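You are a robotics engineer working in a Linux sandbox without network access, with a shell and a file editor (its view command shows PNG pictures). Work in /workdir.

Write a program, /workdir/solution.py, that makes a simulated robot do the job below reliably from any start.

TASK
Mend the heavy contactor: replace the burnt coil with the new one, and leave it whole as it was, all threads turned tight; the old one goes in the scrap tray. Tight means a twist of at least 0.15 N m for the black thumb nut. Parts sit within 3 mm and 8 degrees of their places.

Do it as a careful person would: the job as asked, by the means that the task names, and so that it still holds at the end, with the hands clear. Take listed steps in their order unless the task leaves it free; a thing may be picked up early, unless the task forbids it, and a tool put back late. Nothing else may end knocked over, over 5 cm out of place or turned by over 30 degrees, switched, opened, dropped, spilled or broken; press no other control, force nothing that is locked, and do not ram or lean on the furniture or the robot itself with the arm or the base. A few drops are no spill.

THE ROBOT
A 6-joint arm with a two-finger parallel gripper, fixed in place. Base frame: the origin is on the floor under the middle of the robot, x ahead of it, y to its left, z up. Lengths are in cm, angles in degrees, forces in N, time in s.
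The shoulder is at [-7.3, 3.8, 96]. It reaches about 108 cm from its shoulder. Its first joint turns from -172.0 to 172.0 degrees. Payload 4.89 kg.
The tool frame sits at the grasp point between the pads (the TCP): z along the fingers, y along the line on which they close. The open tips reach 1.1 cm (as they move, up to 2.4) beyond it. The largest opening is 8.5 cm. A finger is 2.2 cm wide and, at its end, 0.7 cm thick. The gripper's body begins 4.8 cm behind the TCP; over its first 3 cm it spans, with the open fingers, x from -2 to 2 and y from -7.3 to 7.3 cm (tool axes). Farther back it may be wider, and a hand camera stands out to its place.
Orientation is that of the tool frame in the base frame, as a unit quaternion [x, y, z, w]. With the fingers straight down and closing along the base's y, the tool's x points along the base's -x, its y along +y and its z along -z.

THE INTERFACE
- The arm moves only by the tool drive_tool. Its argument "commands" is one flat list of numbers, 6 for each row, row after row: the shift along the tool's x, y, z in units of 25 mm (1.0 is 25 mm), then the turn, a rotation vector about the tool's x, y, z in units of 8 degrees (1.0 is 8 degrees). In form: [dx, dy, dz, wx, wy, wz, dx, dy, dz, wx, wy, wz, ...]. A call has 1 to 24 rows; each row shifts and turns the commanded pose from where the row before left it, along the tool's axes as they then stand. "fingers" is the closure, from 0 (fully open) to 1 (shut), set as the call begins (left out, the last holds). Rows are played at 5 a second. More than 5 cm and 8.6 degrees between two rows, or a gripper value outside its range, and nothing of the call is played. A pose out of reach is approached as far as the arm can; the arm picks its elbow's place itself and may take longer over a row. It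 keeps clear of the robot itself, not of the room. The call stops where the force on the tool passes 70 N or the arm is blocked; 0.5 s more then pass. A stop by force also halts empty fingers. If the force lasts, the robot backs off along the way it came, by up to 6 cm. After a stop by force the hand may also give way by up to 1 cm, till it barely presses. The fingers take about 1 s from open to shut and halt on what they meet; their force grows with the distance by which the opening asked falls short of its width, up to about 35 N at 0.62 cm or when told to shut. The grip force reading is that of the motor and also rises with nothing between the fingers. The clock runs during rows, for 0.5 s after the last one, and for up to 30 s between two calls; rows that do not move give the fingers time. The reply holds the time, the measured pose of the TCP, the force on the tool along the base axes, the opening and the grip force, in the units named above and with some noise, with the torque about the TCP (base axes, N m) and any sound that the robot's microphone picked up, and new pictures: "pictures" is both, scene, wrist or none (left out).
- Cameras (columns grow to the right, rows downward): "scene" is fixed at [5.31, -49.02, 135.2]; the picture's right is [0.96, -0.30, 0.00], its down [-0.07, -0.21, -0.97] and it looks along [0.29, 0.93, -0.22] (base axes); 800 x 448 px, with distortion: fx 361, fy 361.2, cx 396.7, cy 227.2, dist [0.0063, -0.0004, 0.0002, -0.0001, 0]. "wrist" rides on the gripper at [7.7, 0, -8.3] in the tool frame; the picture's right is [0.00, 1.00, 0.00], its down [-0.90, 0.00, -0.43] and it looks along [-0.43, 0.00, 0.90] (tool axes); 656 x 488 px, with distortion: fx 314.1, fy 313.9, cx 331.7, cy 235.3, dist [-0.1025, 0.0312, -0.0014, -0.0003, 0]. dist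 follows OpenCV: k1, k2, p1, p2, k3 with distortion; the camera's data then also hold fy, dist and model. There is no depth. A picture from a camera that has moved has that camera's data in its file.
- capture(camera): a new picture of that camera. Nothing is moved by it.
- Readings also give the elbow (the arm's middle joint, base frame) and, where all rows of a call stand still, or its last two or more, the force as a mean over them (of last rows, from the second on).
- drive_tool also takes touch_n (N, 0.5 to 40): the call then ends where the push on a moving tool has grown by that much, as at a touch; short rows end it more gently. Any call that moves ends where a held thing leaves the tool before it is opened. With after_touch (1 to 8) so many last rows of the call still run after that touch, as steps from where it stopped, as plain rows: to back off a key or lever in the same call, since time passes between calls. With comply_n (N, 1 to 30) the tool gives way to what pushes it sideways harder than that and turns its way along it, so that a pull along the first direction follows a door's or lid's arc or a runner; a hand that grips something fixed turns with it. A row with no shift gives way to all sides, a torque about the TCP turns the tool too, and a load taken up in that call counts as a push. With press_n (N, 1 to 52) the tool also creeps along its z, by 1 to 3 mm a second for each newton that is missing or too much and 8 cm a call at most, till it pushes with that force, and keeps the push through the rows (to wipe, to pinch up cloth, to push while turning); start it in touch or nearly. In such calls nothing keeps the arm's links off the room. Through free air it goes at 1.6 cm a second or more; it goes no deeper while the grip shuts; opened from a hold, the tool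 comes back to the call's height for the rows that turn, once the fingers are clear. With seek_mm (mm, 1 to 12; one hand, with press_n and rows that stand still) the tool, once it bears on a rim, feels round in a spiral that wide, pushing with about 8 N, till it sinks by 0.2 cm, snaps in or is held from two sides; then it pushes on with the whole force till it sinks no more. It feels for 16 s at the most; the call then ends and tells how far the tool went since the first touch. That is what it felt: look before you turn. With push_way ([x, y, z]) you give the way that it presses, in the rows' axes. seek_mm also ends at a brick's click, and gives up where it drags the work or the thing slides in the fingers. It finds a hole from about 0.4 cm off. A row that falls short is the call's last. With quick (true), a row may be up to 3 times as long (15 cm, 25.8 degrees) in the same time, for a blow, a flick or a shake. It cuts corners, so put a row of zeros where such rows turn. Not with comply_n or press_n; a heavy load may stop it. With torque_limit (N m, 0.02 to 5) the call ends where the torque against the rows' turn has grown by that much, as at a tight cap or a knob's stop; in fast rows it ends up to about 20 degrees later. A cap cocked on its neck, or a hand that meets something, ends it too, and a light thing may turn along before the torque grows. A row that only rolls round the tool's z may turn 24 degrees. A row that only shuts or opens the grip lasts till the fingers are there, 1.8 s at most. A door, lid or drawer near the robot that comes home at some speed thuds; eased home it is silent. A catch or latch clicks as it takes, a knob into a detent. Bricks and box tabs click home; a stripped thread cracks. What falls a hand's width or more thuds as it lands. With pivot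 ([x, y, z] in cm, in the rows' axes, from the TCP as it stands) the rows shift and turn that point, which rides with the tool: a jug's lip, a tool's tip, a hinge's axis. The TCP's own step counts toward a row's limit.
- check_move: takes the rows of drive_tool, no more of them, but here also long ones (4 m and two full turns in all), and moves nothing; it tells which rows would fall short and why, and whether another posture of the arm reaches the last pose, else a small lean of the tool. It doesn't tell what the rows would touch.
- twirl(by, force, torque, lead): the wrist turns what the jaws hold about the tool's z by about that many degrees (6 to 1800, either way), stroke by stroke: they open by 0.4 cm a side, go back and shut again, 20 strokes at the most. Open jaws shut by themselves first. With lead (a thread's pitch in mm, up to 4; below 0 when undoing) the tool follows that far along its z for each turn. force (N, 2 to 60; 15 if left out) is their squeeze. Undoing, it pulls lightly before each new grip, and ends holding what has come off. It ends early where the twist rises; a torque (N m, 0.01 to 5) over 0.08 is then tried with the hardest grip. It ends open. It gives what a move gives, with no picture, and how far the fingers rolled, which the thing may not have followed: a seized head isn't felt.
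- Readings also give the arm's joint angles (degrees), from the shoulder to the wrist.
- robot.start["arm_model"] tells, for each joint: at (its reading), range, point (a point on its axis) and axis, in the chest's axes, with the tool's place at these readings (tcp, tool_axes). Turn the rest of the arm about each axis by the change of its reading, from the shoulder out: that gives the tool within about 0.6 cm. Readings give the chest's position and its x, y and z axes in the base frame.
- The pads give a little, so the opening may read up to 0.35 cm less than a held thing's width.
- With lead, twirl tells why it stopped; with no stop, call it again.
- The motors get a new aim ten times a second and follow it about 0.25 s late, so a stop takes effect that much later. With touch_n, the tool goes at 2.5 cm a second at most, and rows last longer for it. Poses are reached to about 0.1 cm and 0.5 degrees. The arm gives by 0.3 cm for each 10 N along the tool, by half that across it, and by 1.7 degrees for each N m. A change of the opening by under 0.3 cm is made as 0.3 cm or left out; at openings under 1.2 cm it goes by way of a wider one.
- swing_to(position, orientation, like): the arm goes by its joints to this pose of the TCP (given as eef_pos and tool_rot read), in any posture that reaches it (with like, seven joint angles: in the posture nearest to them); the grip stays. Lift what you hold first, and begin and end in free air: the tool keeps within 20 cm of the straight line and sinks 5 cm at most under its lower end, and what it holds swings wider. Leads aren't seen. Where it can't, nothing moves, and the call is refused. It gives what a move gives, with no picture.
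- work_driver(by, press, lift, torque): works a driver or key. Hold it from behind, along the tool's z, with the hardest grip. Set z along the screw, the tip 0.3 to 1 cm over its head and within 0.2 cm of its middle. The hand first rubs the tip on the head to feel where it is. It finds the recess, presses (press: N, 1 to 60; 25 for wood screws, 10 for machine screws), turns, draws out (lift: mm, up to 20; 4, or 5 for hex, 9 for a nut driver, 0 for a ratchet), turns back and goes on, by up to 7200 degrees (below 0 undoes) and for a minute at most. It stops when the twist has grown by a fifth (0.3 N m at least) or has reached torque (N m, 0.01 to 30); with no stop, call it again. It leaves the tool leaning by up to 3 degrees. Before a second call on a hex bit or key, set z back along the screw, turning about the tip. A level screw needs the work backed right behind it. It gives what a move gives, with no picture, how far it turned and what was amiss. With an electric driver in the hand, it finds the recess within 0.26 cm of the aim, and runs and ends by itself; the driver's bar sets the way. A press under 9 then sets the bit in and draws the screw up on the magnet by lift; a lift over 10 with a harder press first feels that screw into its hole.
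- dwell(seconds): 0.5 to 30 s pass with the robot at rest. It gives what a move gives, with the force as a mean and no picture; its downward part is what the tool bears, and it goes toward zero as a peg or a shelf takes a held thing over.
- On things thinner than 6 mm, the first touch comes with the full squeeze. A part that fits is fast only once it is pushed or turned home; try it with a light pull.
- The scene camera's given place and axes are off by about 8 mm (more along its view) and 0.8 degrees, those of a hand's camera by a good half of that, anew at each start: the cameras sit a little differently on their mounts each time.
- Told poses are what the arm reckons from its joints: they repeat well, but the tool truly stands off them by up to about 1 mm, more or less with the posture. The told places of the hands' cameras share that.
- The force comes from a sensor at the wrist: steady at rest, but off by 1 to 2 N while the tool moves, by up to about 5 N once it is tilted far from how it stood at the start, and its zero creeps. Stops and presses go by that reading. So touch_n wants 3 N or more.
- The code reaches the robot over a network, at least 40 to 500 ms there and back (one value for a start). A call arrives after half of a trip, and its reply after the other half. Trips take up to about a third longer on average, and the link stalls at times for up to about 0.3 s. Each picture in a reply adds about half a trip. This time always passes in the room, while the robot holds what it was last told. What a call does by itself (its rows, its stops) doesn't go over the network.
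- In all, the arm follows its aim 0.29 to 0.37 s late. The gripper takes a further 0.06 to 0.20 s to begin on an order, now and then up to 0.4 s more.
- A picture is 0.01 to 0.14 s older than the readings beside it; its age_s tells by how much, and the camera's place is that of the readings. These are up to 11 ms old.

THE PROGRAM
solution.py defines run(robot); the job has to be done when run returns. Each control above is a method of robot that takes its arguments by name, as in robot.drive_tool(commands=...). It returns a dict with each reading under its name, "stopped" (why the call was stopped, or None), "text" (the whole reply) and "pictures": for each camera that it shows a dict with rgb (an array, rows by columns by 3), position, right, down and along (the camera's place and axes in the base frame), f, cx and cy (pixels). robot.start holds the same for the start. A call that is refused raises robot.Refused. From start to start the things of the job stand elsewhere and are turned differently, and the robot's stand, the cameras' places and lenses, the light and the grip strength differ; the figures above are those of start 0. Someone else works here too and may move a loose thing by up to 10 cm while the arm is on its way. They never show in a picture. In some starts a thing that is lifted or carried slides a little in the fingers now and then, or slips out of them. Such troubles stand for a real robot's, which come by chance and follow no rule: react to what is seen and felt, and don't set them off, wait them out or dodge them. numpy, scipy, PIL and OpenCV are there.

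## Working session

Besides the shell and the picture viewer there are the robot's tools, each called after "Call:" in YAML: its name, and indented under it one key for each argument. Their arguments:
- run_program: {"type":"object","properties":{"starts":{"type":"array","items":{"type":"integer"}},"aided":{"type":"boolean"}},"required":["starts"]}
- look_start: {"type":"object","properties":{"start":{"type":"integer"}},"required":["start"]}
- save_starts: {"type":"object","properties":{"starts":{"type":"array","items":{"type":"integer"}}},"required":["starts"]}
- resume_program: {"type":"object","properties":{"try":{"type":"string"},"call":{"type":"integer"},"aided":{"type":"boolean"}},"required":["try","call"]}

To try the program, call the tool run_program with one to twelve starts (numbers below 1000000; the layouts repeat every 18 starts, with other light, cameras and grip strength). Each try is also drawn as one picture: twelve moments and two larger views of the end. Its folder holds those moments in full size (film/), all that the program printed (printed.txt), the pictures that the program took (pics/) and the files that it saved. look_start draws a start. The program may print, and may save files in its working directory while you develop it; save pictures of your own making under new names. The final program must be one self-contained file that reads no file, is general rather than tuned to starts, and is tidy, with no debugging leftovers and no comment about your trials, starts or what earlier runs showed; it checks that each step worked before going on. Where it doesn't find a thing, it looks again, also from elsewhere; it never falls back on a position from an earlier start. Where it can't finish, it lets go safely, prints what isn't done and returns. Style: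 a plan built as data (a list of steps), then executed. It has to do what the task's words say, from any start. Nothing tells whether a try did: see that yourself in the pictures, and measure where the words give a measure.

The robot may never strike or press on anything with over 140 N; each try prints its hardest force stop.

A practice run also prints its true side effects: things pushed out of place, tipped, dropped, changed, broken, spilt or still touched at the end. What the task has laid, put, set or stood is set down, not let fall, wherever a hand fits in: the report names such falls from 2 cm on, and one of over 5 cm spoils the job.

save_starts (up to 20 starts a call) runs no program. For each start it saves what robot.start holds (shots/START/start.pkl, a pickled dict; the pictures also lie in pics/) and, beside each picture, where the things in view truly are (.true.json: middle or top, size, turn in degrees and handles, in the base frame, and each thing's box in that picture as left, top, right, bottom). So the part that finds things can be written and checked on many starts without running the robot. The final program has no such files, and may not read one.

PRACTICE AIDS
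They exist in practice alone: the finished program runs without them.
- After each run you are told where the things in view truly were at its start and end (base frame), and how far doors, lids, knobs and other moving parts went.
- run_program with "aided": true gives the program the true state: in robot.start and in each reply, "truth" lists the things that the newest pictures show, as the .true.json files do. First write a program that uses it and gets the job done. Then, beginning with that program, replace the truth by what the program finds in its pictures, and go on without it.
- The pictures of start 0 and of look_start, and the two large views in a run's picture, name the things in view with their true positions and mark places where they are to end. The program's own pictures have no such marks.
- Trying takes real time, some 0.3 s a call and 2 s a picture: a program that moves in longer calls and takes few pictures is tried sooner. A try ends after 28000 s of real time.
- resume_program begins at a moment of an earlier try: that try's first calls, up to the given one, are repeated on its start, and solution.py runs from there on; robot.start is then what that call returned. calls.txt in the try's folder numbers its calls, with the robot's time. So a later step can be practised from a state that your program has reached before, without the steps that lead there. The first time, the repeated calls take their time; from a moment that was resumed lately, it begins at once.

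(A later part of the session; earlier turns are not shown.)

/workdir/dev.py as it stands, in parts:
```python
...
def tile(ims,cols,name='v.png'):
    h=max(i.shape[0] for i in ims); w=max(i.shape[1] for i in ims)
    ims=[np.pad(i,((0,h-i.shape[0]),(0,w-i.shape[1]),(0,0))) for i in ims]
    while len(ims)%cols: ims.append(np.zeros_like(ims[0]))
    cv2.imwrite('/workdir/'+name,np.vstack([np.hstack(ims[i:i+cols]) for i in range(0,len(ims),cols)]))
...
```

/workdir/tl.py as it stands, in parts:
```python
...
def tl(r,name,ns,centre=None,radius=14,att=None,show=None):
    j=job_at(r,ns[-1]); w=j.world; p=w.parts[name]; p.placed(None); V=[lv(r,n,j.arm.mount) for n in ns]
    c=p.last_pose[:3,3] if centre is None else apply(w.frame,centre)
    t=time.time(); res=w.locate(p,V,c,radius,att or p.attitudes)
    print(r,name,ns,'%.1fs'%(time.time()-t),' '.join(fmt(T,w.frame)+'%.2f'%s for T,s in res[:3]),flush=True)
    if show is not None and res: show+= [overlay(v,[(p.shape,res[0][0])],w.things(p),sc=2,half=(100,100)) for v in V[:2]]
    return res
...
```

```bash
cd /workdir && cat src/f_job.py src/z_dbg.py
```

```text
# --------------------------------------------------------------------------------------------- job

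NUT_TORQUE = 0.25       # N m
THREAD_PITCH = 1.0      # mm
LOOSE_AT_FIRST = ('scrap tray', 'new coil')
ATTEMPTS = 12           # at bringing one part to its goal

# Views of the contactor and the bench: the TCP's place in the contactor's frame and the way that the camera looks.
FAR_VIEWS = [((-10, -3, 26), 90), ((12, -3, 26), 90), ((12, 1, 26), -90), ((-10, 1, 26), -90)]
NEAR_VIEWS = [((0, 1, 19), -90), ((0, 0, 19), 0), ((0, -1, 19), 90), ((0, 0, 19), 180)]
OUTER_VIEWS = [[((u, -3, 26), 90), ((u, -1, 26), -90)] for u in (-30, 32)]
SEAT_WIGGLE = [(0, 0), (0.09, 0), (-0.09, 0), (0, 0.09), (0, -0.09), (0.2, 0), (-0.2, 0), (0, 0.2), (0, -0.2)]


class Job:
    def __init__(self, robot):
        self.arm, self.world = Arm(robot), World()
        self.planner = Planner(self.world, self.arm)
        self.load = self.hold = self.grip_width = None      # the part in the hand, its pose there, its width
        self.fitted = []

    # ---- looking

    def look(self, spot=None, opening=FULL_OPENING):
        """Take the empty hand to the spot, if one is given, and take a view."""
        arm = self.arm
        for _ in range(0 if spot is None else 2):
            path = self.planner.route(spot, max(opening, arm.opening))
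            if arm.aim[2, 3] < self.world.level() + TRAVEL_HEIGHT - 3:
                arm.move(path[0], 3.0)
            path = arm.glide(arm.aim, path[0]) + path[1:] + arm.glide(path[-1], spot, 3.0)
            if arm.follow(path, look=True, fingers=closure(opening)):
                break
        else:
            if spot is not None:
                raise Unfinished('the arm cannot get to where it should')
        view = arm.view()
        self.world.review(view)
        return view

    def look_over(self, entries):
        spots = [self.planner.within_reach(self.world.over(*entry)) for entry in entries]
        return [self.look(spot) for spot in spots if abs(self.arm.posture(spot).last) < 172]

    def inspect(self, part, guesses, attitudes):
        """Look closely at each guessed place until one proves to hold the part."""
        tried = []
        for guess, _ in guesses:
            centre = part.middle(guess)
            if len(tried) < 3 and all(np.linalg.norm(centre - other) > 2 for other in tried):
                tried.append(centre)
                views = [self.look(spot) for spot in self.planner.vantage(centre, TRAVEL_HEIGHT + 1.5)]
                for where, rating in self.world.locate(part, views, centre, 3, attitudes, [guess])[:1]:
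                    if rating > FOUND:
                        turned = part.last_pose is not None and where[:3, 0] @ part.last_pose[:3, 0] < 0
                        part.placed(where @ pose(yaw=180 * turned))
                        return True
        return False

    def sweeps(self, part):
        """Views of the part's last place and then of all the bench, with the centre and radius of what they cover."""
        world = self.world
        if part.last_pose is not None:
            centre = np.array([*part.last_pose[:2, 3], world.level() + 1])
            yield [self.look(spot) for spot in self.planner.vantage(centre, TRAVEL_HEIGHT + 9)], centre, 14
        for entries in [FAR_VIEWS, NEAR_VIEWS] + OUTER_VIEWS:
            yield self.look_over(entries), apply(world.frame, np.mean([place for place, _ in entries], axis=0)), 24

    def search(self, part):
        """Look for a part until it is found; tells whether it was."""
        part.placed(None)
        for views, centre, radius in self.sweeps(part):
            self.clear_doubts(larger_than=part.size.prod())
            if self.inspect(part, self.world.locate(part, views, centre, radius, part.attitudes), part.attitudes):
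                return True
        return False

    def clear_doubts(self, larger_than=0):
        """Find the parts again that were missing from a view, unless something else hid them."""
        for part in self.world.parts.values():
            if part.size.prod() > larger_than and part.doubt is not None:
                if self.world.is_missing(part, part.doubt) and not self.search(part):
                    part.placed(part.last_pose)
                part.doubt = None

    def catch_up(self, part):
        """Find the part if its place is unknown, and whatever else has been moved."""
        if (part.pose is None or self.world.is_missing(part, part.doubt)) and not self.search(part):
            raise Unfinished('the part is nowhere to be seen')
        self.clear_doubts()

    def feel_height(self, place):
        """How far above this place, given in the contactor's frame, the finger tips meet something."""
        arm, world = self.arm, self.world
        spots = [world.over(np.add(place, (tip_reach(1.0) + 2.5) * Z), yaw) for yaw in (0, 180)]
        self.look(min(spots, key=lambda spot: self.planner.strain(spot) - spot[:3, 0] @ arm.aim[:3, 0]), 1.0)
        arm.rise(-4, 0.2, touch_n=4)
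        height = arm.tool[2, 3] - tip_reach(1.0) - world.level() - place[2]
        arm.rise(4)
        return height

    # ---- handling

    def is_holding(self):
        return self.arm.opening > self.grip_width - 0.7

    def let_go(self):
        """Open the fingers a little and draw the hand back."""
        arm = self.arm
        self.load.fallen = not self.is_holding()
        arm.set_fingers(self.grip_width + 0.8)
        self.load.last_pose, self.load = arm.tool @ self.hold, None
        arm.move(backed(arm.aim, APPROACH), 2.0, look=True)

    def pick(self, part, grasp):
        """Take the part, looking at it on the way. Tells whether it is in the hand."""
        arm, world, planned = self.arm, self.world, part.pose
        view = self.look(backed(grasp.tool, APPROACH), grasp.opening)
        if not world.confirm(part, view, planned, 1.5):
            return False
        if np.abs(apply(part.pose, part.skin) - apply(planned, part.skin)).max() > 0.5:
            return False
        tool = part.pose @ np.linalg.inv(planned) @ grasp.tool
        near = backed(tool, APPROACH - 0.5)
        arrived = arm.follow(arm.glide(arm.aim, near, 0.5) + arm.glide(near, tool, 0.5), look=True, touch_n=6)
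        arrived = arrived or (tool - arm.tool)[:3, 3] @ tool[:3, 2] < 0.2
        where, share = world.fit_level(part, part.pose, arm.view(), 0.3) if arrived else (None, 0)
        if share < 0.2:
            part.placed(None)
            arm.move(backed(arm.aim, APPROACH), 2.0)
            return False
        part.placed(where if share > SEEN else part.pose)
        arm.set_fingers(grasp.width - 0.9)
        self.load, self.grip_width, self.hold = part, grasp.width, np.linalg.inv(grasp.tool) @ planned
        self.hold[[0, 2], 3] += (part.middle(np.linalg.inv(arm.tool) @ part.pose) - part.middle(self.hold))[[0, 2]]
        on_thread = part.shape is NUT and world.is_seated(part, part.pose)
        part.placed(None)
        if abs(arm.opening - grasp.width) > 0.4:
            self.grip_width = max(arm.opening, grasp.width)
            self.let_go()
            return False
        return self.unscrew() if on_thread else True

    def unscrew(self):
        arm = self.arm
        for _ in range(8):
            arm.twirl(by=-1800, force=20, lead=-THREAD_PITCH)
            if arm.opening < self.grip_width + 0.3:
                arm.set_fingers(self.grip_width - 0.9)
                if arm.rise(1.0, 0.4, touch_n=10) or not self.is_holding():
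                    return True
        self.let_go()
        raise Unfinished('the nut does not come off')

    def carry(self, target):
        """Bring the load to over the target. Tells whether it is still in the hand."""
        arm = self.arm
        path = self.planner.route(target @ np.linalg.inv(self.hold), self.grip_width, apply(self.hold, self.load.skin))
        return arm.follow(arm.glide(arm.aim, path[0], 2.2) + path[:1] + path) and self.is_holding()

    def feel_down(self, target, slack):
        """Lower the load till it touches; tells whether it is then within `slack` of the target's height."""
        arm = self.arm
        tool = target @ np.linalg.inv(self.hold)
        start = shifted(tool, (arm.aim[2, 3] - tool[2, 3]) * Z)
        near = shifted(tool, min(0.4, start[2, 3] - tool[2, 3]) * Z)
        path = arm.glide(arm.aim, start, 0.3) + arm.glide(start, near, 0.48) + arm.glide(near, shifted(tool, -Z), 0.2)
        arm.follow(path, touch_n=7)
        if self.is_holding() and arm.tool[2, 3] - tool[2, 3] > slack - 0.08:
            self.measure_slide()
        return self.is_holding() and (arm.tool @ self.hold)[2, 3] - target[2, 3] < slack

    def measure_slide(self):
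        """See how far the load has slid down between the fingers."""
        view, shape, things = self.arm.view(), self.load.shape, self.world.things()
        assumed = view.tool @ self.hold
        poses = nudged(assumed, grid([0], [0], np.arange(-1.8, 0.6, 0.05), [0], [0], [0]))
        start = Matcher(shape, [view], things).best(poses, 0.08)[0]
        fit = refine(shape, start, [view], things, [0.02, 0.02, 0.2, 0, 0, 0], (3, 2))
        if agreement(shape, fit, [view], things)[0] > 0.4:
            self.hold = np.linalg.inv(view.tool) @ shifted(assumed, (fit - assumed)[2, 3] * Z)

    def set_down(self, target, goal):
        """Set the load down at the target, without letting go. Tells whether it rests there."""
        if goal != 'seat':
            return self.feel_down(target, 1.0)
        for shift in SEAT_WIGGLE:
            if self.feel_down(shifted(target, self.world.frame[:3, :2] @ shift), 0.3):
                return True
            if not (self.is_holding() and self.arm.rise(0.5) and self.is_holding()):
                break
        return False

    def put_aside(self):
        """Get rid of the load safely, on a free spot of the bench."""
        part, planner, things = self.load, self.planner, self.world.things()
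        lying = self.arm.aim @ self.hold
        lying = pose(yaw=-heading(lying[:, 0])) @ shifted(lying, -lying[:3, 3] * [1, 1, 0] - part.bottom(lying) * Z)
        for _, spot in itertools.islice(planner.free_spots(part, things, part.size[:2]), 3 * self.is_holding()):
            targets = [spot @ pose(yaw=turn) @ lying for turn in (0, 180, 90, 270)[:4 if part.round else 2]]
            costs = [planner.leaving(part, target @ np.linalg.inv(self.hold), self.grip_width) for target in targets]
            target = targets[np.argmin(costs)]
            if (self.carry(target) and self.set_down(target, 'bench')) or not self.is_holding():
                break
        self.let_go()

    def shift(self, part, goal):
        """One try at moving a part to its goal, or a step toward it."""
        grasp = self.planner.choose_grasp(part, goal)
        if not self.pick(part, grasp):
            self.planner.failed.append(grasp.tool)
        elif self.carry(grasp.target) and self.set_down(grasp.target, grasp.goal):
            self.let_go()
            offset = (part.last_pose - grasp.target)[:3, 3] * [1, 1, 0]
            self.world.confirm(part, self.arm.view(), shifted(grasp.target, offset), 0.6)
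            self.look()
        else:
            self.put_aside()

    def bring(self, part, goal):
        """Get a part to its goal, whatever happens to it on the way, and see that it is there.
        A part that has merely fallen into place is set down anew."""
        world = self.world
        for _ in range(ATTEMPTS):
            self.catch_up(part)
            below = self.fitted[:self.fitted.index(part)] if goal == 'seat' else []
            loose = [other for other in below if not world.has_arrived(other, 'seat')]
            if loose:
                self.bring(part, 'bench')
                self.bring(loose[0], 'seat')
            elif world.has_arrived(part, goal) and (goal == 'bench' or not part.fallen):
                return
            else:
                self.shift(part, goal)
        raise Unfinished('the part would not get to its place')

    def screw_down(self, nut):
        """Run a nut down its stud and pull it tight. Tells whether it is tight on its seat."""
        arm = self.arm
        place = np.add(nut.seat, (NUT_START + 0.15 + tip_reach(nut.size[0])) * Z)
        tool = max((self.world.over(place, yaw) for yaw in (0, 180)), key=lambda tool: tool[:3, 0] @ arm.aim[:3, 0])
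        self.look(backed(tool, 4), nut.size[0] + 1.2)
        tight = False
        for _ in range(7 if arm.move(tool, 0.5, touch_n=6) else 0):
            arm.twirl(by=1800, force=20, lead=THREAD_PITCH, torque=NUT_TORQUE)
            tight = 'torque asked' in (arm.reply['stopped'] or '')
            if tight:
                break
        arm.set_fingers(nut.size[0] + 1.6)
        arm.rise(4)
        return tight and abs(self.feel_height(np.add(nut.seat, nut.size[2] * Z))) < 0.25

    # ---- the steps of the plan

    def find(self, _):
        """Sweep the camera round the robot until it shows the contactor."""
        arm, world = self.arm, self.world
        bearing, height = heading(arm.aim[:3, 3] - arm.shoulder), max(arm.aim[2, 3], arm.shoulder[2] + 16)
        arm.rise(height - arm.aim[2, 3], fingers=0.0)
        angles = sorted(span(84, 28), key=lambda angle: abs(angle - 0.65 * bearing))
        for radius, angle in itertools.product((58, 68, 48), angles):
            path = [arm.aim]
            for way in np.linspace(heading(arm.aim[:3, 3] - arm.shoulder), angle, 4)[1:]:
                path += arm.glide(path[-1], pointing_down([*arm.shoulder[:2], height] + radius * along(way), way, 8))
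            arm.follow(path[1:], look=True)
            found = find_contactor(arm.view())
            if found is not None:
                world.frame = found if found[:3, 1] @ (found[:3, 3] - arm.shoulder) > 0 else found @ pose(yaw=180)
                return
        raise Unfinished('the contactor is nowhere to be seen')

    def anchor(self, frame):
        """Take this as the pose of the contactor, with all its parts in place."""
        world = self.world
        world.frame, world.bench = frame, BenchMap(frame)
        for name, part in world.parts.items():
            if name not in LOOSE_AT_FIRST:
                part.placed(world.seat(part))

    def measure(self, _):
        """Fix the contactor's pose and the camera's mount, map the bench, and find the tray and the new coil."""
        arm, world = self.arm, self.world
        self.anchor(world.frame)
        views = self.look_over(FAR_VIEWS + NEAR_VIEWS)
        self.anchor(calibrate(world.frame, views))
        if agreement(WHOLE, world.frame, views, [])[0] < 0.65:
            raise Unfinished('the contactor does not look as it should')
        cover = world.parts['arc cover']
        error = self.feel_height(np.add(cover.seat, cover.size[2] * Z))
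        if abs(error) > 1.2:
            raise Unfinished('the cover is not where it was seen')
        arm.mount[:3] += error * views[0].told[2, :3]
        self.anchor(refine(WHOLE, shifted(world.frame, error * Z), views, [], [1, 1, 0, 0, 0, 2] + [0.5] * 6, (2, 1.5)))
        for name in LOOSE_AT_FIRST:
            world.bench.learn(views, world.things())
            part = world.parts[name]
            guesses = world.locate(part, views[:4], world.frame[:3, 3], 34, UPRIGHT)
            if not (self.inspect(part, guesses, UPRIGHT) or self.search(part)):
                raise Unfinished(f'the {name} is nowhere to be seen')
        world.bench.learn(views, world.things())
        world.survey = views[:4], world.things()
        for part in world.parts.values():
            part.first_pose = part.pose

    def take_out(self, name):
        self.bring(self.world.parts[name], 'bench')

    def scrap(self, name):
        self.bring(self.world.parts[name], 'tray')

    def fit(self, name):
        self.fitted.append(self.world.parts[name])
        self.bring(self.world.parts[name], 'seat')

    def tighten(self, name):
        nut = self.world.parts[name]
        for _ in range(3):
            if self.screw_down(nut):
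                nut.placed(self.world.seat(nut))
                return
            nut.placed(None)
            self.bring(nut, 'bench')
            self.bring(nut, 'seat')
        raise Unfinished('the nut did not come tight on its seat')

    def check(self, _):
        """See that the burnt coil is still in the tray and the contactor whole; this leaves the hand clear."""
        world = self.world
        self.look_over(FAR_VIEWS[:2])
        self.bring(world.parts['burnt coil'], 'tray')
        if agreement(WHOLE, world.frame, self.look_over(FAR_VIEWS[1::-1]), [])[0] < 0.6:
            raise Unfinished('the contactor does not look whole')


PLAN = [
    ('find', 'contactor'),
    ('measure', 'contactor'),
    ('take_out', 'left nut'),
    ('take_out', 'right nut'),
    ('take_out', 'arc cover'),
    ('take_out', 'terminal head'),
    ('take_out', 'magnet carrier'),
    ('take_out', 'left spring'),
    ('take_out', 'right spring'),
    ('scrap', 'burnt coil'),
    ('fit', 'new coil'),
    ('fit', 'right spring'),
    ('fit', 'left spring'),
    ('fit', 'magnet carrier'),
    ('fit', 'terminal head'),
    ('fit', 'arc cover'),
    ('fit', 'right nut'),
    ('tighten', 'right nut'),
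    ('fit', 'left nut'),
    ('tighten', 'left nut'),
    ('check', 'contactor'),
]


def run(robot):
    job = Job(robot)
    for index, (action, subject) in enumerate(PLAN):
        try:
            getattr(job, action)(subject)
        except (Unfinished, robot.Refused) as trouble:
            print(f'Stopped at "{action} {subject}": {trouble}.')
            print('Not done:', '; '.join(' '.join(step) for step in PLAN[index:]))
            if job.load:
                job.put_aside()
            job.arm.rise(5)
            return
    print('The coil is replaced and the contactor is whole and tight again.')


# ======== dev hooks ========
import pickle as _pk, time as _time, traceback as _tb, sys as _sys, os as _os, json as _json
_LOG=None; _JOB=[None]; _NV=[0]; _CFG={}
def _log(*a):
    print(f"{_JOB[0].arm.reply.get('time',0):7.1f}" if _JOB[0] else '',*a,file=_LOG,flush=True)
def _fmt(x):
    j=_JOB[0]; w=j.world
    if isinstance(x,Part): return [n for n,p in w.parts.items() if p is x][0]
    if isinstance(x,Grasp): return f'Grasp({_fmt(x.tool)} w{x.width} o{x.opening:.1f} -> {_fmt(x.target)} {x.goal})'
    if isinstance(x,View): return f'v{x.n}'
    if isinstance(x,np.ndarray) and x.shape==(4,4):
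        T=x if w.frame is None else np.linalg.inv(w.frame)@x
        return '<%.2f %.2f %.2f y%.0f t%.0f>'%(*T[:3,3],heading(T[:,0]),tilt(T))
    if isinstance(x,np.ndarray): return str(x.round(1)) if x.size<8 else f'arr{x.shape}'
    if isinstance(x,list) and x and x[0]==(0,0) if isinstance(x,list) and x and isinstance(x[0],tuple) and isinstance(x[0][0],int) else False: return ''
    if isinstance(x,(list,tuple)): return '['+' '.join(_fmt(y) for y in x[:4 if x and isinstance(x[0],View) else 2])+']'
    if isinstance(x,(float,np.floating)): return f'{x:.2f}'
    return str(x)
def _trace(cls,name,pre=False,args=99):
    f=getattr(cls,name)
    def g(self,*a,**k):
        if pre: _log('>>',name,*map(_fmt,a[:args]))
        t=_time.process_time(); r=f(self,*a,**k); t=_time.process_time()-t
        if not pre or r is not None: _log('  ',name,*map(_fmt,a[:args]),'=',_fmt(r),f'({t:.1f}s)' if t>0.9 else '')
        return r
    setattr(cls,name,g)
_trace(Job,'inspect',args=1); _trace(Job,'pick',args=1); _trace(World,'locate',args=2); _trace(World,'fit_level',args=3); _trace(Planner,'choose_grasp')
for _n in ('carry','set_down','unscrew','screw_down','feel_height'): _trace(Job,_n)
for _n in ('search','put_aside','find','measure','take_out','scrap','fit','tighten','check'): _trace(Job,_n,True)
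_feel=Job.feel_down
def _fd(self,target,*a):
    h=self.hold.copy(); r=_feel(self,target,*a)
    _log('     feel_down',r,'short %.2f'%((self.arm.tool@h)[2,3]-target[2,3]),'slide %.2f'%(self.hold-h)[2,3],'xy',((self.arm.tool@h)-target)[:2,3].round(2),'F',self.arm.reply['wrist_force'],'w',self.arm.opening)
    return r
Job.feel_down=_fd
def _state(j):
    w=j.world
    return dict(frame=w.frame,mount=j.arm.mount.copy(),poses={n:(p.pose,p.last_pose) for n,p in w.parts.items()},fitted=[_fmt(p) for p in j.fitted],aim=j.arm.aim)
_view=Arm.view
def _v(self):
    v=_view(self); j=_JOB[0]
    if getattr(self,'_seen',None) is v.lens: v.n=_NV[0]-1; return v
    self._seen=v.lens; v.n=_NV[0]; _NV[0]+=1
    pic=dict(v.lens); pic['rgb']=cv2.imencode('.png',np.asarray(pic['rgb']))[1]
    _pk.dump(dict(_state(j),pic=pic,tool=v.tool,w=self.opening,truth=self.reply.get('truth'),load=_fmt(j.load) if j.load else None,hold=j.hold,time=self.reply['time'],call=self.calls),open(f'v{v.n}.pkl','wb'))
    return v
Arm.view=_v
_note=Arm.note
def _n2(self,reply):
    _note(self,reply); self.calls=getattr(self,'calls',_CFG.get('call',0)-1)+1
    if not _JOB[0]: return
    if reply['stopped'] and "row's line" not in reply['stopped']: _log('   ! call',self.calls,reply['stopped'].split(';')[0][:100],_fmt(self.tool),'w',self.opening)
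    if 'strokes' in reply: _log('     twirl',reply['fingers rolled'],reply['strokes'],_fmt(self.tool),'w',self.opening)
    if 'heard' in reply: _log('   ! heard',reply['heard'])
Arm.note=_n2
_shift=Job.shift
def _sh(self,part,goal):
    _log('   shift',_fmt(part),_fmt(part.pose),goal,'call',self.arm.calls); _pk.dump(_state(self),open(f'state{self.arm.calls}.pkl','wb'))
    if not _os.path.exists('bench.pkl'): _pk.dump((self.world.bench.to_rim,self.world.bench.backdrop,self.world.bench.wood),open('bench.pkl','wb'))
    return _shift(self,part,goal)
Job.shift=_sh
_follow=Arm.follow
_RNG=np.random.default_rng(); _DROPS={}
def _fo(self,path,look=False,**k):
    j=_JOB[0]; p=_CFG.get('drop',0)
    if j and j.load and p and len(path)>3 and j.is_holding():
        name=_fmt(j.load); low=[i for i,t in enumerate(path) if j.load.bottom(t@j.hold)-j.world.level()>_CFG.get('above',1.5)]
        if low and name in _CFG.get('parts',[name]) and _DROPS.get(name,0)<_CFG.get('each',2) and _RNG.random()<p*(0.3 if 'touch_n' in k else 1):
            i=int(_RNG.choice(low)); _DROPS[name]=_DROPS.get(name,0)+1
            if i and not _follow(self,path[:i],**k): return False
            _follow(self,path[i:i+2],fingers=closure(j.grip_width+1.0))
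            _log('   ! TEST DROP',name,_fmt(self.tool@j.hold)); self.opening=0.0
            return False
    return _follow(self,path,look,**k)
Arm.follow=_fo
def _survey(j,run):
    w=j.world; V=[]; n=0
    while True:
        d=_pk.load(open(f'/workdir/runs/{run}/v{n}.pkl','rb')); n+=1
        if d['frame'] is not None and len(V)<4: d['pic']['rgb']=cv2.imdecode(d['pic']['rgb'],1); V.append(View(d['pic'],d['tool'],d['w'],j.arm.mount))
        if d['poses']['new coil'][0] is not None: break
    for k,(p,l) in d['poses'].items(): w.parts[k].first_pose=p
    w.survey=V,[(BASE,w.frame)]+[(p.shape,p.first_pose) for p in w.parts.values()]
_init=Job.__init__
def _ji(self,robot):
    _init(self,robot); _JOB[0]=self
    if 'resume' in _CFG:
        d=_pk.load(open(f"/workdir/runs/{_CFG['resume']}/state{_CFG['call']}.pkl",'rb')); w=self.world
        w.frame=d['frame']; w.bench=BenchMap(w.frame); w.bench.to_rim,w.bench.backdrop,w.bench.wood=_pk.load(open(f"/workdir/runs/{_CFG['resume']}/bench.pkl",'rb'))
        self.arm.mount[:]=d['mount']; self.arm.aim=d['aim']; _survey(self,_CFG['resume'])
        for n,(p,l) in d['poses'].items(): w.parts[n].pose,w.parts[n].last_pose=p,l
        if 'plan' in _CFG: PLAN[:]=[tuple(s) for s in _CFG['plan']]
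        else: del PLAN[:PLAN.index(tuple(_CFG['step']))]
        self.fitted=[w.parts[n] for n in d['fitted'] if ('fit',n) not in PLAN]
Job.__init__=_ji
if _os.path.exists('/workdir/extra.py'): exec(open('/workdir/extra.py').read())
_run=run
def run(robot):
    global _LOG
    _LOG=open('log.txt','w'); _JOB[0]=None; _NV[0]=0
    if _os.path.exists('/workdir/cfg.json'): _CFG.update(_json.load(open('/workdir/cfg.json')))
    if 'arm_model' not in robot.start: robot.start['arm_model']=_pk.load(open('/workdir/shots/0/start.pkl','rb'))['arm_model']
    try: _run(robot)
    except Exception: print(_tb.format_exc()[-900:]); _log(_tb.format_exc())
    j=_JOB[0]; _log('END frame',j.world.frame[:3,3].round(2),round(heading(j.world.frame[:,0]),2),'mount',j.arm.mount.round(2))
```

```bash
cd /workdir && cat dev.py tl.py t20.py t17.py t9.py brief.sh show.py crop.py; ls runs
```

```text
import glob,pickle,sys,json,time
src=''.join(open(f).read() for f in sorted(glob.glob('/workdir/src/[a-y]_*.py')))
exec(compile(src,'core','exec'))
def load(f): return pickle.load(open(f'/workdir/runs/{f}.pkl','rb'))
def mkview(f,mount):
    d=load(f); T=pose(d['p']); T[:3,:3]=d['R']; v=View(d['pic'],T,d['w'],mount); v.truth=d.get('truth'); return v
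def overlay(view,items,others=(),sc=3,half=None,centre=None,reach=2,gamma=0.7):
    im=np.asarray(view.lens['rgb'])[:,:,::-1]
    allp=np.vstack([view.project(apply(T,s.skin(9))) for s,T in items])
    c=(allp.max(0)+allp.min(0))/2 if centre is None else np.array(centre)
    half=np.ptp(allp,axis=0)/2+10 if half is None else np.array(half)
    o=c-half
    im=cv2.warpAffine(im,np.array([[sc,0,-sc*o[0]],[0,sc,-sc*o[1]]],float),tuple(int(x) for x in 2*half*sc),flags=cv2.INTER_CUBIC)
    im=(255*(im/255.)**gamma).astype(np.uint8).copy()
    for s,T in items:
        oth=[(a,b) for a,b in list(items)+list(others) if b is not T]
        idx,edge,inw,w=view.find_edges(s,T,oth,reach)
        p=view.project(apply(T,s.place[idx])); g=((p-edge)*inw).sum(1)
        for q,gg,ww in zip(p,g,w):
            col=(255,0,0) if ww<0.1 else (0,220,0) if abs(gg)<0.7 else (0,0,255)
            cv2.circle(im,tuple(int(round(x*16)) for x in (q-o)*sc),20,col,-1,cv2.LINE_AA,4)
    return im
def tile(ims,cols,name='v.png'):
    h=max(i.shape[0] for i in ims); w=max(i.shape[1] for i in ims)
    ims=[np.pad(i,((0,h-i.shape[0]),(0,w-i.shape[1]),(0,0))) for i in ims]
    while len(ims)%cols: ims.append(np.zeros_like(ims[0]))
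    cv2.imwrite('/workdir/'+name,np.vstack([np.hstack(ims[i:i+cols]) for i in range(0,len(ims),cols)]))
def lv(run,n,mount=None):
    d=load(f'{run}/v{n}'); d['pic']['rgb']=cv2.imdecode(d['pic']['rgb'],1)
    v=View(d['pic'],d['tool'],d['w'],d['mount'] if mount is None else mount); v.d=d; v.n=n; v.truth=d['truth']; return v
class FakeRobot:
    Refused=RuntimeError
    def __init__(s,i=0): s.start=pickle.load(open(f'/workdir/shots/{i}/start.pkl','rb'))
def job_at(run,n):
    """job state as it was when view n was taken"""
    import os
    j=Job(FakeRobot()); w=j.world; v=lv(run,n); w.frame=v.d['frame']; j.arm.mount=v.mount; j.arm.aim=j.arm.tool=v.tool; j.arm.opening=v.d['w']
    for k,(p,l) in v.d['poses'].items(): w.parts[k].pose,w.parts[k].last_pose=p,l
    w.bench=BenchMap(w.frame); f=f'/workdir/runs/{run}/bench.pkl'
    if not os.path.exists(f):
        V=[]
        for k in range(20):
            u=lv(run,k,v.mount)
            if u.d['frame'] is not None and len(V)<8: V.append(u)
        w.bench.learn(V,job_things(run)); pickle.dump((w.bench.to_rim,w.bench.backdrop,w.bench.wood),open(f,'wb'))
    w.bench.to_rim,w.bench.backdrop,w.bench.wood=pickle.load(open(f,'rb'))
    try: _survey(j,run)
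    except Exception as e: print('no survey',e)
    return j
def job_things(run):
    P=make_parts(); d=load(f'{run}/v16'); return [(BASE,d['frame'])]+[(P[k].shape,p) for k,(p,l) in d['poses'].items() if p is not None]
def fmt(T,F=None):
    T=T if F is None else np.linalg.inv(F)@T
    return '<%.2f %.2f %.2f y%.1f t%.1f>'%(*T[:3,3],heading(T[:,0]),tilt(T))

_z=open('/workdir/src/z_dbg.py').read(); _pk=pickle; exec(_z[_z.index('def _survey'):_z.index('_init=Job')])
from dev import *
def tl(r,name,ns,centre=None,radius=14,att=None,show=None):
    j=job_at(r,ns[-1]); w=j.world; p=w.parts[name]; p.placed(None); V=[lv(r,n,j.arm.mount) for n in ns]
    c=p.last_pose[:3,3] if centre is None else apply(w.frame,centre)
    t=time.time(); res=w.locate(p,V,c,radius,att or p.attitudes)
    print(r,name,ns,'%.1fs'%(time.time()-t),' '.join(fmt(T,w.frame)+'%.2f'%s for T,s in res[:3]),flush=True)
    if show is not None and res: show+= [overlay(v,[(p.shape,res[0][0])],w.things(p),sc=2,half=(100,100)) for v in V[:2]]
    return res
if __name__=='__main__':
    tl('011_start103','left spring',(50,51)); tl('011_start103','left spring',(52,53),(-7.5,3,0),3)
    tl('011_start103','right nut',(71,72)); tl('011_start103','right nut',(73,74),(-11.5,3.6,0),3)
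    tl('011_start103','right nut',(77,78)); tl('011_start103','right nut',(85,86,87,88),(0,0,0),24)
    tl('011_start107','magnet carrier',(48,49)); tl('011_start107','magnet carrier',(50,51),(-11,-10,0),3)
    tl('011_start101','new coil',(46,47)); tl('011_start105','new coil',(38,39))
    tl('011_start100','left nut',(14,15));tl('011_start100','left nut',(16,17),(-5,0,0),3)
    tl('010_start9','left spring',(30,31));tl('010_start9','left spring',(32,33),(-2,0,0),3)
    tl('011_start105','arc cover',(58,59))
    for r in ('011_start105','011_start104'):
        tl(r,'scrap tray',(1,2,3,4),(0,0,0),34,UPRIGHT)
from tl import *
r='012_start200'
tl(r,'magnet carrier',(26,27)); tl(r,'magnet carrier',(28,29),(0,0,6),3); tl(r,'magnet carrier',(42,43),(-20,11,0),3)
tl('011_start101','new coil',(46,47)); tl('011_start103','right nut',(77,78)); tl('011_start103','right nut',(73,74),(-11.5,3.6,0),3)
tl('011_start107','magnet carrier',(50,51),(-11,-10,0),3)
from tl import *
from t9 import first_shift
for r in sys.argv[1:]:
    j=first_shift(r); w=j.world; V=[lv(r,n,j.arm.mount) for n in range(0,14)]
    V=[v for v in V if v.d['frame'] is not None][:8]
    tr={k:w.parts[k].pose for k in LOOSE_AT_FIRST}
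    for k in tr: w.parts[k].placed(None); w.parts[k].last_pose=None
    for k in tr:
        p=w.parts[k]; t=time.time(); res=w.locate(p,V[:4],w.frame[:3,3],34,UPRIGHT)
        print(r,k,'true',fmt(tr[k],w.frame),'%.1fs'%(time.time()-t),' '.join(fmt(T,w.frame)+'%.2f'%s for T,s in res[:2]),flush=True)
        p.placed(tr[k])
from dev import *
def first_shift(r):
    for n in range(10,20):
        j=job_at(r,n)
        if j.world.parts['new coil'].pose is not None: return j
if __name__=='__main__':
  for r in sys.argv[1:]:
    j=first_shift(r); w=j.world; P=j.planner; F=w.frame; print(r, 'tray',fmt(w.tray.pose,F),'coil',fmt(w.parts['new coil'].pose,F))
    for act,name in PLAN:
      goal={'take_out':'bench','scrap':'tray','fit':'seat'}.get(act)
      p=w.parts.get(name)
      while goal and not w.has_arrived(p,goal):
        t0=time.time(); g=P.choose_grasp(p,goal); t1=time.time()
        path=P.route(backed(g.tool,5.5),g.opening); t2=time.time()
        j.arm.aim=g.tool; hold=np.linalg.inv(g.tool)@p.pose; p.placed(None)
        path=P.route(g.target@np.linalg.inv(hold),g.width,apply(hold,p.skin)); t3=time.time()
        print(f'{name:14}',fmt(g.tool,F),'o%.1f'%g.opening,fmt(g.target,F),g.goal,'z',' '.join('%.0f'%(p.bottom(t@hold)-w.level()) for t in path),'t %.1f %.1f %.1f'%(t1-t0,t2-t1,t3-t2))
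        j.arm.aim=shifted(g.target@np.linalg.inv(hold),6*Z); p.placed(g.target); j.arm.opening=g.width+.8
#!/bin/bash
# brief.sh run...: only the unusual lines
for r in "$@"; do echo "=== $r"; grep -E '>> (search|put_aside)|! |= False|feel_down False|Traceback|Error|locate|inspect' runs/$r/log.txt | grep -vE 'come off its thread|torque asked' | awk '$1>130' | cut -c1-${W:-170}; done
from dev import *
r=sys.argv[1]; ns=[int(x) for x in sys.argv[2:]]
ims=[]
for n in ns:
    v=lv(r,n); im=np.asarray(v.lens['rgb'])[:,:,::-1]; im=(255*(im/255.)**0.8).astype(np.uint8).copy()
    cv2.putText(im,str(n),(5,20),0,0.7,(0,255,255),2); ims.append(im)
tile(ims,min(3,len(ims)) if len(ims)!=4 else 2)
from dev import *
# crop.py run part n...: crops round the believed (or last) pose, with overlay
r,name=sys.argv[1:3]; ims=[]
for n in map(int,sys.argv[3:]):
    j=job_at(r,n); w=j.world; p=w.parts[name]; v=lv(r,n)
    T=p.pose
    k=n
    while T is None:
        k+=1; T=load(f'{r}/v{k}')['poses'][name][0]
    im=overlay(v,[(p.shape,T)],w.things(p),sc=3,half=(80,80)); cv2.putText(im,str(n),(5,20),0,0.7,(0,255,255),2); ims.append(im)
    print(n,fmt(T,w.frame),[ (fmt(pose(t['centre'],t['yaw']),w.frame),t['tilt']) for t in v.truth or [] if name.split()[-1] in t['name']])
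tile(ims,min(4,len(ims)))
002_start16
003_start16
004_start16
005_start16
006_start16
007_start1
007_start10
007_start11
007_start14
007_start2
007_start3
007_start7
007_start9
008_start18
008_start23
008_start24
008_start26
008_start29
008_start30
008_start31
008_start33
008_start35
008_start38
008_start43
008_start47
009_start16
010_start16
010_start2
010_start3
010_start9
011_start100
011_start101
011_start102
011_start103
011_start104
011_start105
011_start106
011_start107
011_start108
011_start109
011_start110
011_start111
012_start200
012_start201
012_start202
012_start203
013_start204
013_start205
013_start206
013_start207
013_start208
013_start209
013_start210
013_start211
014_start205
```

```bash
cd /workdir && cat > t26.py <<'E'
from tl import *
S=[]
tl('013_start206','burnt coil',(41,42),show=S)
tl('013_start209','right spring',(56,57)); tl('013_start209','right spring',(58,59),(-12.1,-0.6,0),3,show=S)
tl('013_start209','left spring',(56,57));
tl('013_start211','right spring',(51,52)); tl('013_start211','left spring',(51,52))
tl('012_start200','magnet carrier',(26,27)); tl('012_start200','magnet carrier',(28,29),(0,0,6),3,show=S); tl('012_start200','magnet carrier',(42,43),(-20,11,0),3)
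tl('011_start103','right nut',(77,78)); tl('011_start103','right nut',(73,74),(-11.5,3.6,0),3,show=S)
tl('013_start205','new coil',(71,72),show=S)
tile(S,4)
E
timeout 550 python3 t26.py; grep -E 'locate|inspect|DROP' runs/013_start211/log.txt | awk '$1>130' | cut -c1-150 | head -30;  grep -E 'locate|inspect|DROP' runs/013_start209/log.txt | awk '$1>130' | cut -c1-150 | head -30
```

```text
013_start206 burnt coil (41, 42) 8.2s 
013_start209 right spring (56, 57) 5.3s <-11.06 -1.47 0.67 y30.2 t90.0>0.66 <-12.10 -1.87 0.69 y13.3 t90.0>0.62 <-11.91 0.60 0.67 y0.1 t90.0>0.59
013_start209 right spring (58, 59) 2.4s <-12.90 -1.02 0.68 y117.7 t90.0>0.72 <-13.63 -1.32 0.69 y115.8 t90.0>0.73 <-12.90 -0.96 0.72 y115.8 t87.7>0.68
013_start209 left spring (56, 57) 5.5s <-10.70 -6.04 0.00 y7.0 t0.0>0.94 <-10.70 -6.04 0.00 y7.0 t0.0>0.94 <-10.70 -6.04 0.00 y13.0 t0.0>0.94
013_start211 right spring (51, 52) 5.2s 
013_start211 left spring (51, 52) 4.9s 
012_start200 magnet carrier (26, 27) 7.6s <0.01 0.01 5.40 y-0.4 t0.0>0.81 <0.01 0.01 5.40 y-0.4 t0.0>0.81 <-0.00 -0.04 5.50 y-0.3 t0.9>0.75
012_start200 magnet carrier (28, 29) 3.8s <0.04 -0.03 5.40 y-0.3 t0.0>0.85 <0.03 -0.06 5.46 y-0.3 t0.6>0.78 <-0.07 0.10 9.29 y179.3 t178.2>0.41
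012_start200 magnet carrier (42, 43) 2.4s 
011_start103 right nut (77, 78) 7.8s <7.91 -4.48 1.52 y-44.5 t90.0>0.56 <12.49 1.99 1.52 y-134.9 t90.0>0.43 <12.54 2.27 2.53 y-134.8 t83.6>0.41
011_start103 right nut (73, 74) 3.7s <-11.52 3.61 1.41 y52.1 t180.0>0.79 <-11.52 3.61 1.41 y32.2 t180.0>0.79 <-11.53 3.61 1.41 y62.6 t180.0>0.79
013_start205 new coil (71, 72) 9.4s <-2.02 13.63 2.08 y-159.1 t14.6>0.43 <-1.84 12.95 4.80 y-159.1 t165.5>0.40
  647.2    ! TEST DROP burnt coil <8.30 -4.62 9.92 y-0 t0>
  658.7    locate burnt coil [v36 v37] = [[<9.15 -8.75 4.99 y55 t172> 0.51] [<8.59 -9.06 5.19 y24 t92> 0.37]] (8.0s)
  676.2    locate burnt coil [v38 v39] = [] (5.0s)
  690.6    locate burnt coil [v40 v41] = [] (4.6s)
  690.6    inspect burnt coil = False (10.2s)
  709.4    locate burnt coil [v42 v43 v44] = [[<9.40 -8.72 3.49 y54 t164> 0.73] [<8.77 -8.32 0.80 y54 t16> 0.73]] (18.6s)
  746.6    locate burnt coil [v45 v46] = [[<9.37 -8.70 3.40 y-126 t160> 0.89] [<9.37 -8.70 3.40 y54 t160> 0.89]] (4.6s)
  746.6    inspect burnt coil = True (5.0s)
  761.1    locate terminal head [v47 v48] = [[<-1.39 -11.43 0.00 y1 t0> 1.02] [<-1.39 -11.43 0.00 y1 t0> 1.02]] (7.9s)
  778.6    locate terminal head [v49 v50] = [[<-1.38 -11.43 0.00 y1 t0> 0.99] [<-1.38 -11.43 0.00 y-179 t0> 0.99]] (5.4s)
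  778.6    inspect terminal head = True (5.7s)
  793.5    locate right spring [v51 v52] = [[<18.62 -5.64 2.46 y38 t97> 0.54] [<17.55 -3.74 2.17 y33 t82> 0.51]] (5.9s)
  809.4    locate right spring [v53 v54] = [[<17.70 -5.72 0.68 y-146 t90> 0.69] [<17.69 -5.73 0.69 y-147 t90> 0.70]] (4.1s)
  809.4    inspect right spring = True (4.4s)
  823.0    locate scrap tray [v55 v56] = [[<20.44 1.10 0.00 y-149 t0> 0.93] [<20.44 1.10 0.00 y31 t0> 0.93]] (3.9s)
  836.6    locate scrap tray [v57 v58] = [[<20.46 1.11 0.00 y-149 t0> 0.92] [<20.46 1.11 0.00 y31 t0> 0.92]] (3.2s)
  836.6    inspect scrap tray = True (3.4s)
  879.6    locate right spring [v62 v63] = [[<17.66 -5.70 0.68 y33 t90> 0.57] [<12.62 -15.63 6.21 y-104 t46> 0.33]] (4.2s)
  894.2    locate right spring [v64 v65] = [[<16.51 -3.99 0.45 y38 t89> 0.52] [<17.73 -5.94 0.52 y40 t92> 0.52]] (2.9s)
  906.8    locate right spring [v66 v67] = [[<16.64 -3.93 0.68 y29 t90> 0.56] [<17.73 -5.95 0.81 y31 t91> 0.47]] (3.0s)
  906.8    inspect right spring = True (6.3s)
  977.2    locate right spring [v75 v76] = [[<17.58 -5.94 1.49 y32 t90> 0.77] [<16.43 -4.07 1.43 y32 t90> 0.69]] (4.5s)
  991.2    locate right spring [v77 v78] = [[<17.64 -5.91 1.69 y31 t90> 0.58] [<16.53 -4.01 1.69 y31 t89> 0.58]] (3.0s)
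  991.2    inspect right spring = True (3.2s)
 1014.4    locate right spring [v80 v81] = [[<17.39 -5.93 1.08 y32 t90> 0.44] [<19.70 3.88 1.81 y152 t33> 0.40]] (4.0s)
 1028.9    locate right spring [v82 v83] = [[<19.26 -4.05 0.69 y-58 t90> 0.46] [<17.56 -5.98 1.09 y32 t90> 0.37]] (3.2s)
 1041.6    locate right spring [v84 v85] = [[<19.42 2.76 3.42 y155 t145> 0.38] [<19.60 4.02 1.62 y155 t35> 0.38]] (2.8s)
 1053.4    locate right spring [v86 v87] = [[<19.69 1.67 2.91 y31 t81> 0.41] [<21.35 -0.47 3.88 y-63 t115> 0.36]] (2.8s)
 1053.4    inspect right spring = False (9.5s)
 1071.4    locate right spring [v88 v89 v90] = [[<17.22 -5.75 2.31 y32 t91> 0.39] [<-21.15 -8.61 0.68 y179 t90> 0.39]] (9.3s)
  293.1    ! TEST DROP left nut <-12.17 -0.03 7.53 y-140 t0>
  303.5    locate left nut [v16 v17] = [] (6.8s)
  303.5    inspect left nut = False 
  324.6    locate left nut [v18 v19 v20 v21] = [[<-9.08 -16.63 1.41 y-19 t180> 0.80] [<-9.08 -16.62 1.41 y9 t180> 0.80]] (16.8s)
  351.3    locate left nut [v22 v23] = [[<-9.09 -16.67 1.41 y-16 t180> 0.90] [<-9.09 -16.67 1.41 y-6 t180> 0.90]] (2.7s)
  351.3    inspect left nut = True (2.9s)
  633.7    ! TEST DROP arc cover <1.78 -1.68 13.39 y0 t0>
  646.4    locate arc cover [v35 v36] = [[<-0.04 -0.01 9.40 y0 t0> 1.05] [<-0.04 -0.01 9.40 y0 t0> 1.05]] (8.8s)
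  664.1    locate arc cover [v37 v38] = [[<-0.05 0.01 9.40 y0 t0> 1.07] [<-0.05 0.01 9.40 y0 t0> 1.07]] (5.2s)
  664.1    inspect arc cover = True (5.5s)
  744.2    ! TEST DROP left spring <-12.02 -5.98 4.02 y-0 t0>
  755.9    locate left spring [v50 v51] = [[<-10.69 -6.09 0.00 y-22 t0> 0.84] [<-10.69 -6.10 0.00 y-15 t0> 0.82]] (6.6s)
  771.7    locate left spring [v52 v53] = [[<-10.70 -6.09 0.00 y-17 t0> 0.96] [<-10.70 -6.09 0.00 y-17 t0> 0.96]] (3.7s)
  771.7    inspect left spring = True (4.0s)
  788.1    ! TEST DROP right spring <-11.97 -0.02 7.60 y45 t0>
  800.4    locate right spring [v56 v57] = [[<-12.86 -0.89 0.90 y115 t86> 0.61] [<-12.86 -0.89 0.88 y114 t86> 0.61]] (6.9s)
  816.4    locate right spring [v58 v59] = [[<-13.29 -1.16 0.56 y74 t58> 0.61] [<-11.65 -0.28 1.72 y74 t121> 0.61]] (2.8s)
  816.4    inspect right spring = True (3.1s)
  855.5    ! TEST DROP burnt coil <7.81 8.82 4.08 y-12 t0>
  868.2    locate burnt coil [v65 v66] = [[<3.54 8.75 2.29 y15 t90> 0.83] [<4.24 6.04 2.29 y15 t90> 0.81]] (7.2s)
  884.5    locate burnt coil [v67 v68] = [[<4.23 6.03 2.29 y14 t90> 0.87] [<4.23 6.03 2.29 y14 t90> 0.87]] (4.0s)
  884.5    inspect burnt coil = True (4.2s)
  943.7    locate burnt coil [v74 v75] = [[<22.20 -1.30 3.49 y89 t179> 0.98] [<22.20 -1.30 3.50 y89 t179> 0.98]] (6.2s)
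  957.1    locate burnt coil [v76 v77] = [[<22.19 -1.31 3.50 y89 t180> 0.99] [<22.19 -1.31 3.50 y89 t180> 0.99]] (3.3s)
  957.1    inspect burnt coil = True (3.5s)
 1010.0    locate burnt coil [v83 v84] = [] (4.5s)
 1010.0    inspect burnt coil = False 
 1031.9    locate burnt coil [v85 v86 v87 v88] = [[<26.05 -0.86 2.29 y-45 t90> 0.80] [<26.02 -0.87 2.35 y-45 t89> 0.75]] (18.1s)
 1061.0    locate burnt coil [v89 v90] = [[<26.01 -0.87 2.29 y135 t90> 0.90] [<26.01 -0.87 2.29 y135 t90> 0.90]] (2.6s)
 1061.0    inspect burnt coil = True (2.8s)
```

```bash
cd /workdir && grep -E 'locate|inspect|DROP' runs/013_start206/log.txt | awk '$1>130' | cut -c1-150 | head -14;  grep -E 'locate|inspect|DROP' runs/013_start205/log.txt | awk '$1>130' | cut -c1-150 | tail -22
```

```text
  542.4    ! TEST DROP arc cover <0.02 -10.97 4.06 y0 t0>
  555.7    locate arc cover [v23 v24] = [[<-0.15 -8.32 0.00 y-4 t0> 1.04] [<-0.15 -8.32 0.00 y176 t0> 1.04]] (8.5s)
  573.9    locate arc cover [v25 v26] = [[<-0.14 -8.32 0.00 y176 t0> 1.04] [<-0.14 -8.32 0.00 y-4 t0> 1.04]] (5.1s)
  573.9    inspect arc cover = True (5.4s)
  679.5    ! TEST DROP burnt coil <8.67 -4.97 9.34 y-0 t0>
  692.3    locate burnt coil [v41 v42] = [] (8.2s)
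  692.3    inspect burnt coil = False 
  717.8    locate burnt coil [v43 v44 v45 v46] = [] (24.4s)
  717.8    inspect burnt coil = False 
  757.3    locate burnt coil [v47 v48 v49 v50] = [] (23.7s)
  757.3    inspect burnt coil = False 
  785.5    locate burnt coil [v51] = [] (6.7s)
  785.5    inspect burnt coil = False 
  804.6    locate burnt coil [v52 v53] = [] (10.5s)
  906.7    inspect new coil = False (10.4s)
  926.9    locate new coil [v67 v68 v69 v70] = [[<2.92 17.62 3.47 y106 t160> 0.82] [<3.78 18.06 0.85 y106 t20> 0.83]] (15.7s)
  953.3    locate new coil [v71 v72] = [[<2.90 17.63 3.45 y105 t161> 0.89] [<2.89 17.63 3.41 y106 t164> 0.88]] (3.5s)
  953.3    inspect new coil = True (3.7s)
  966.4    locate terminal head [v73 v74] = [[<-5.10 12.97 0.00 y21 t0> 0.99] [<-5.10 12.97 0.00 y-159 t0> 0.99]] (6.8s)
  982.6    locate terminal head [v75 v76] = [[<-5.09 12.95 0.00 y-159 t0> 1.01] [<-5.09 12.95 0.00 y-159 t0> 1.01]] (3.9s)
  982.6    inspect terminal head = True (4.0s)
 1011.0    locate new coil [v78 v79] = [[<2.89 17.67 3.51 y105 t162> 0.91] [<3.58 17.74 0.91 y105 t15> 0.85]] (5.4s)
 1026.4    locate new coil [v80 v81] = [[<2.86 17.61 3.43 y-75 t161> 0.88] [<2.86 17.61 3.44 y105 t161> 0.88]] (3.3s)
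 1026.4    inspect new coil = True (3.5s)
 1051.9    locate new coil [v83 v84] = [[<2.90 17.64 3.43 y105 t162> 0.89] [<3.64 17.73 0.74 y105 t16> 0.88]] (6.0s)
 1066.2    locate new coil [v85 v86] = [[<2.89 17.62 3.48 y105 t161> 0.91] [<3.80 17.84 0.82 y105 t19> 0.91]] (3.4s)
 1066.2    inspect new coil = True (3.6s)
 1121.9    locate new coil [v89 v90] = [[<27.02 12.19 2.29 y-180 t90> 0.89] [<27.02 12.19 2.29 y-180 t90> 0.89]] (5.4s)
 1133.7    locate new coil [v91 v92] = [[<27.00 12.19 2.29 y-180 t90> 0.91] [<27.00 12.19 2.29 y-180 t90> 0.91]] (2.8s)
 1133.7    inspect new coil = True (3.0s)
 1146.8    locate scrap tray [v93 v94] = [[<17.90 -6.10 0.00 y-178 t0> 0.68] [<17.85 -6.10 -0.09 y-178 t1> 0.59]] (3.0s)
 1159.3    locate scrap tray [v95 v96] = [[<17.88 -5.87 0.00 y-178 t0> 0.95] [<17.89 -5.87 0.06 y-178 t0> 0.88]] (2.3s)
 1159.3    inspect scrap tray = True (2.5s)
 1215.2    locate new coil [v100 v101] = [[<26.99 12.08 2.89 y-99 t90> 0.83] [<26.99 12.08 2.89 y104 t90> 0.83]] (5.0s)
 1227.7    locate new coil [v102 v103] = [[<26.99 11.98 2.89 y98 t90> 0.76] [<27.00 11.98 2.89 y35 t90> 0.76]] (2.7s)
 1227.7    inspect new coil = True (2.9s)
```

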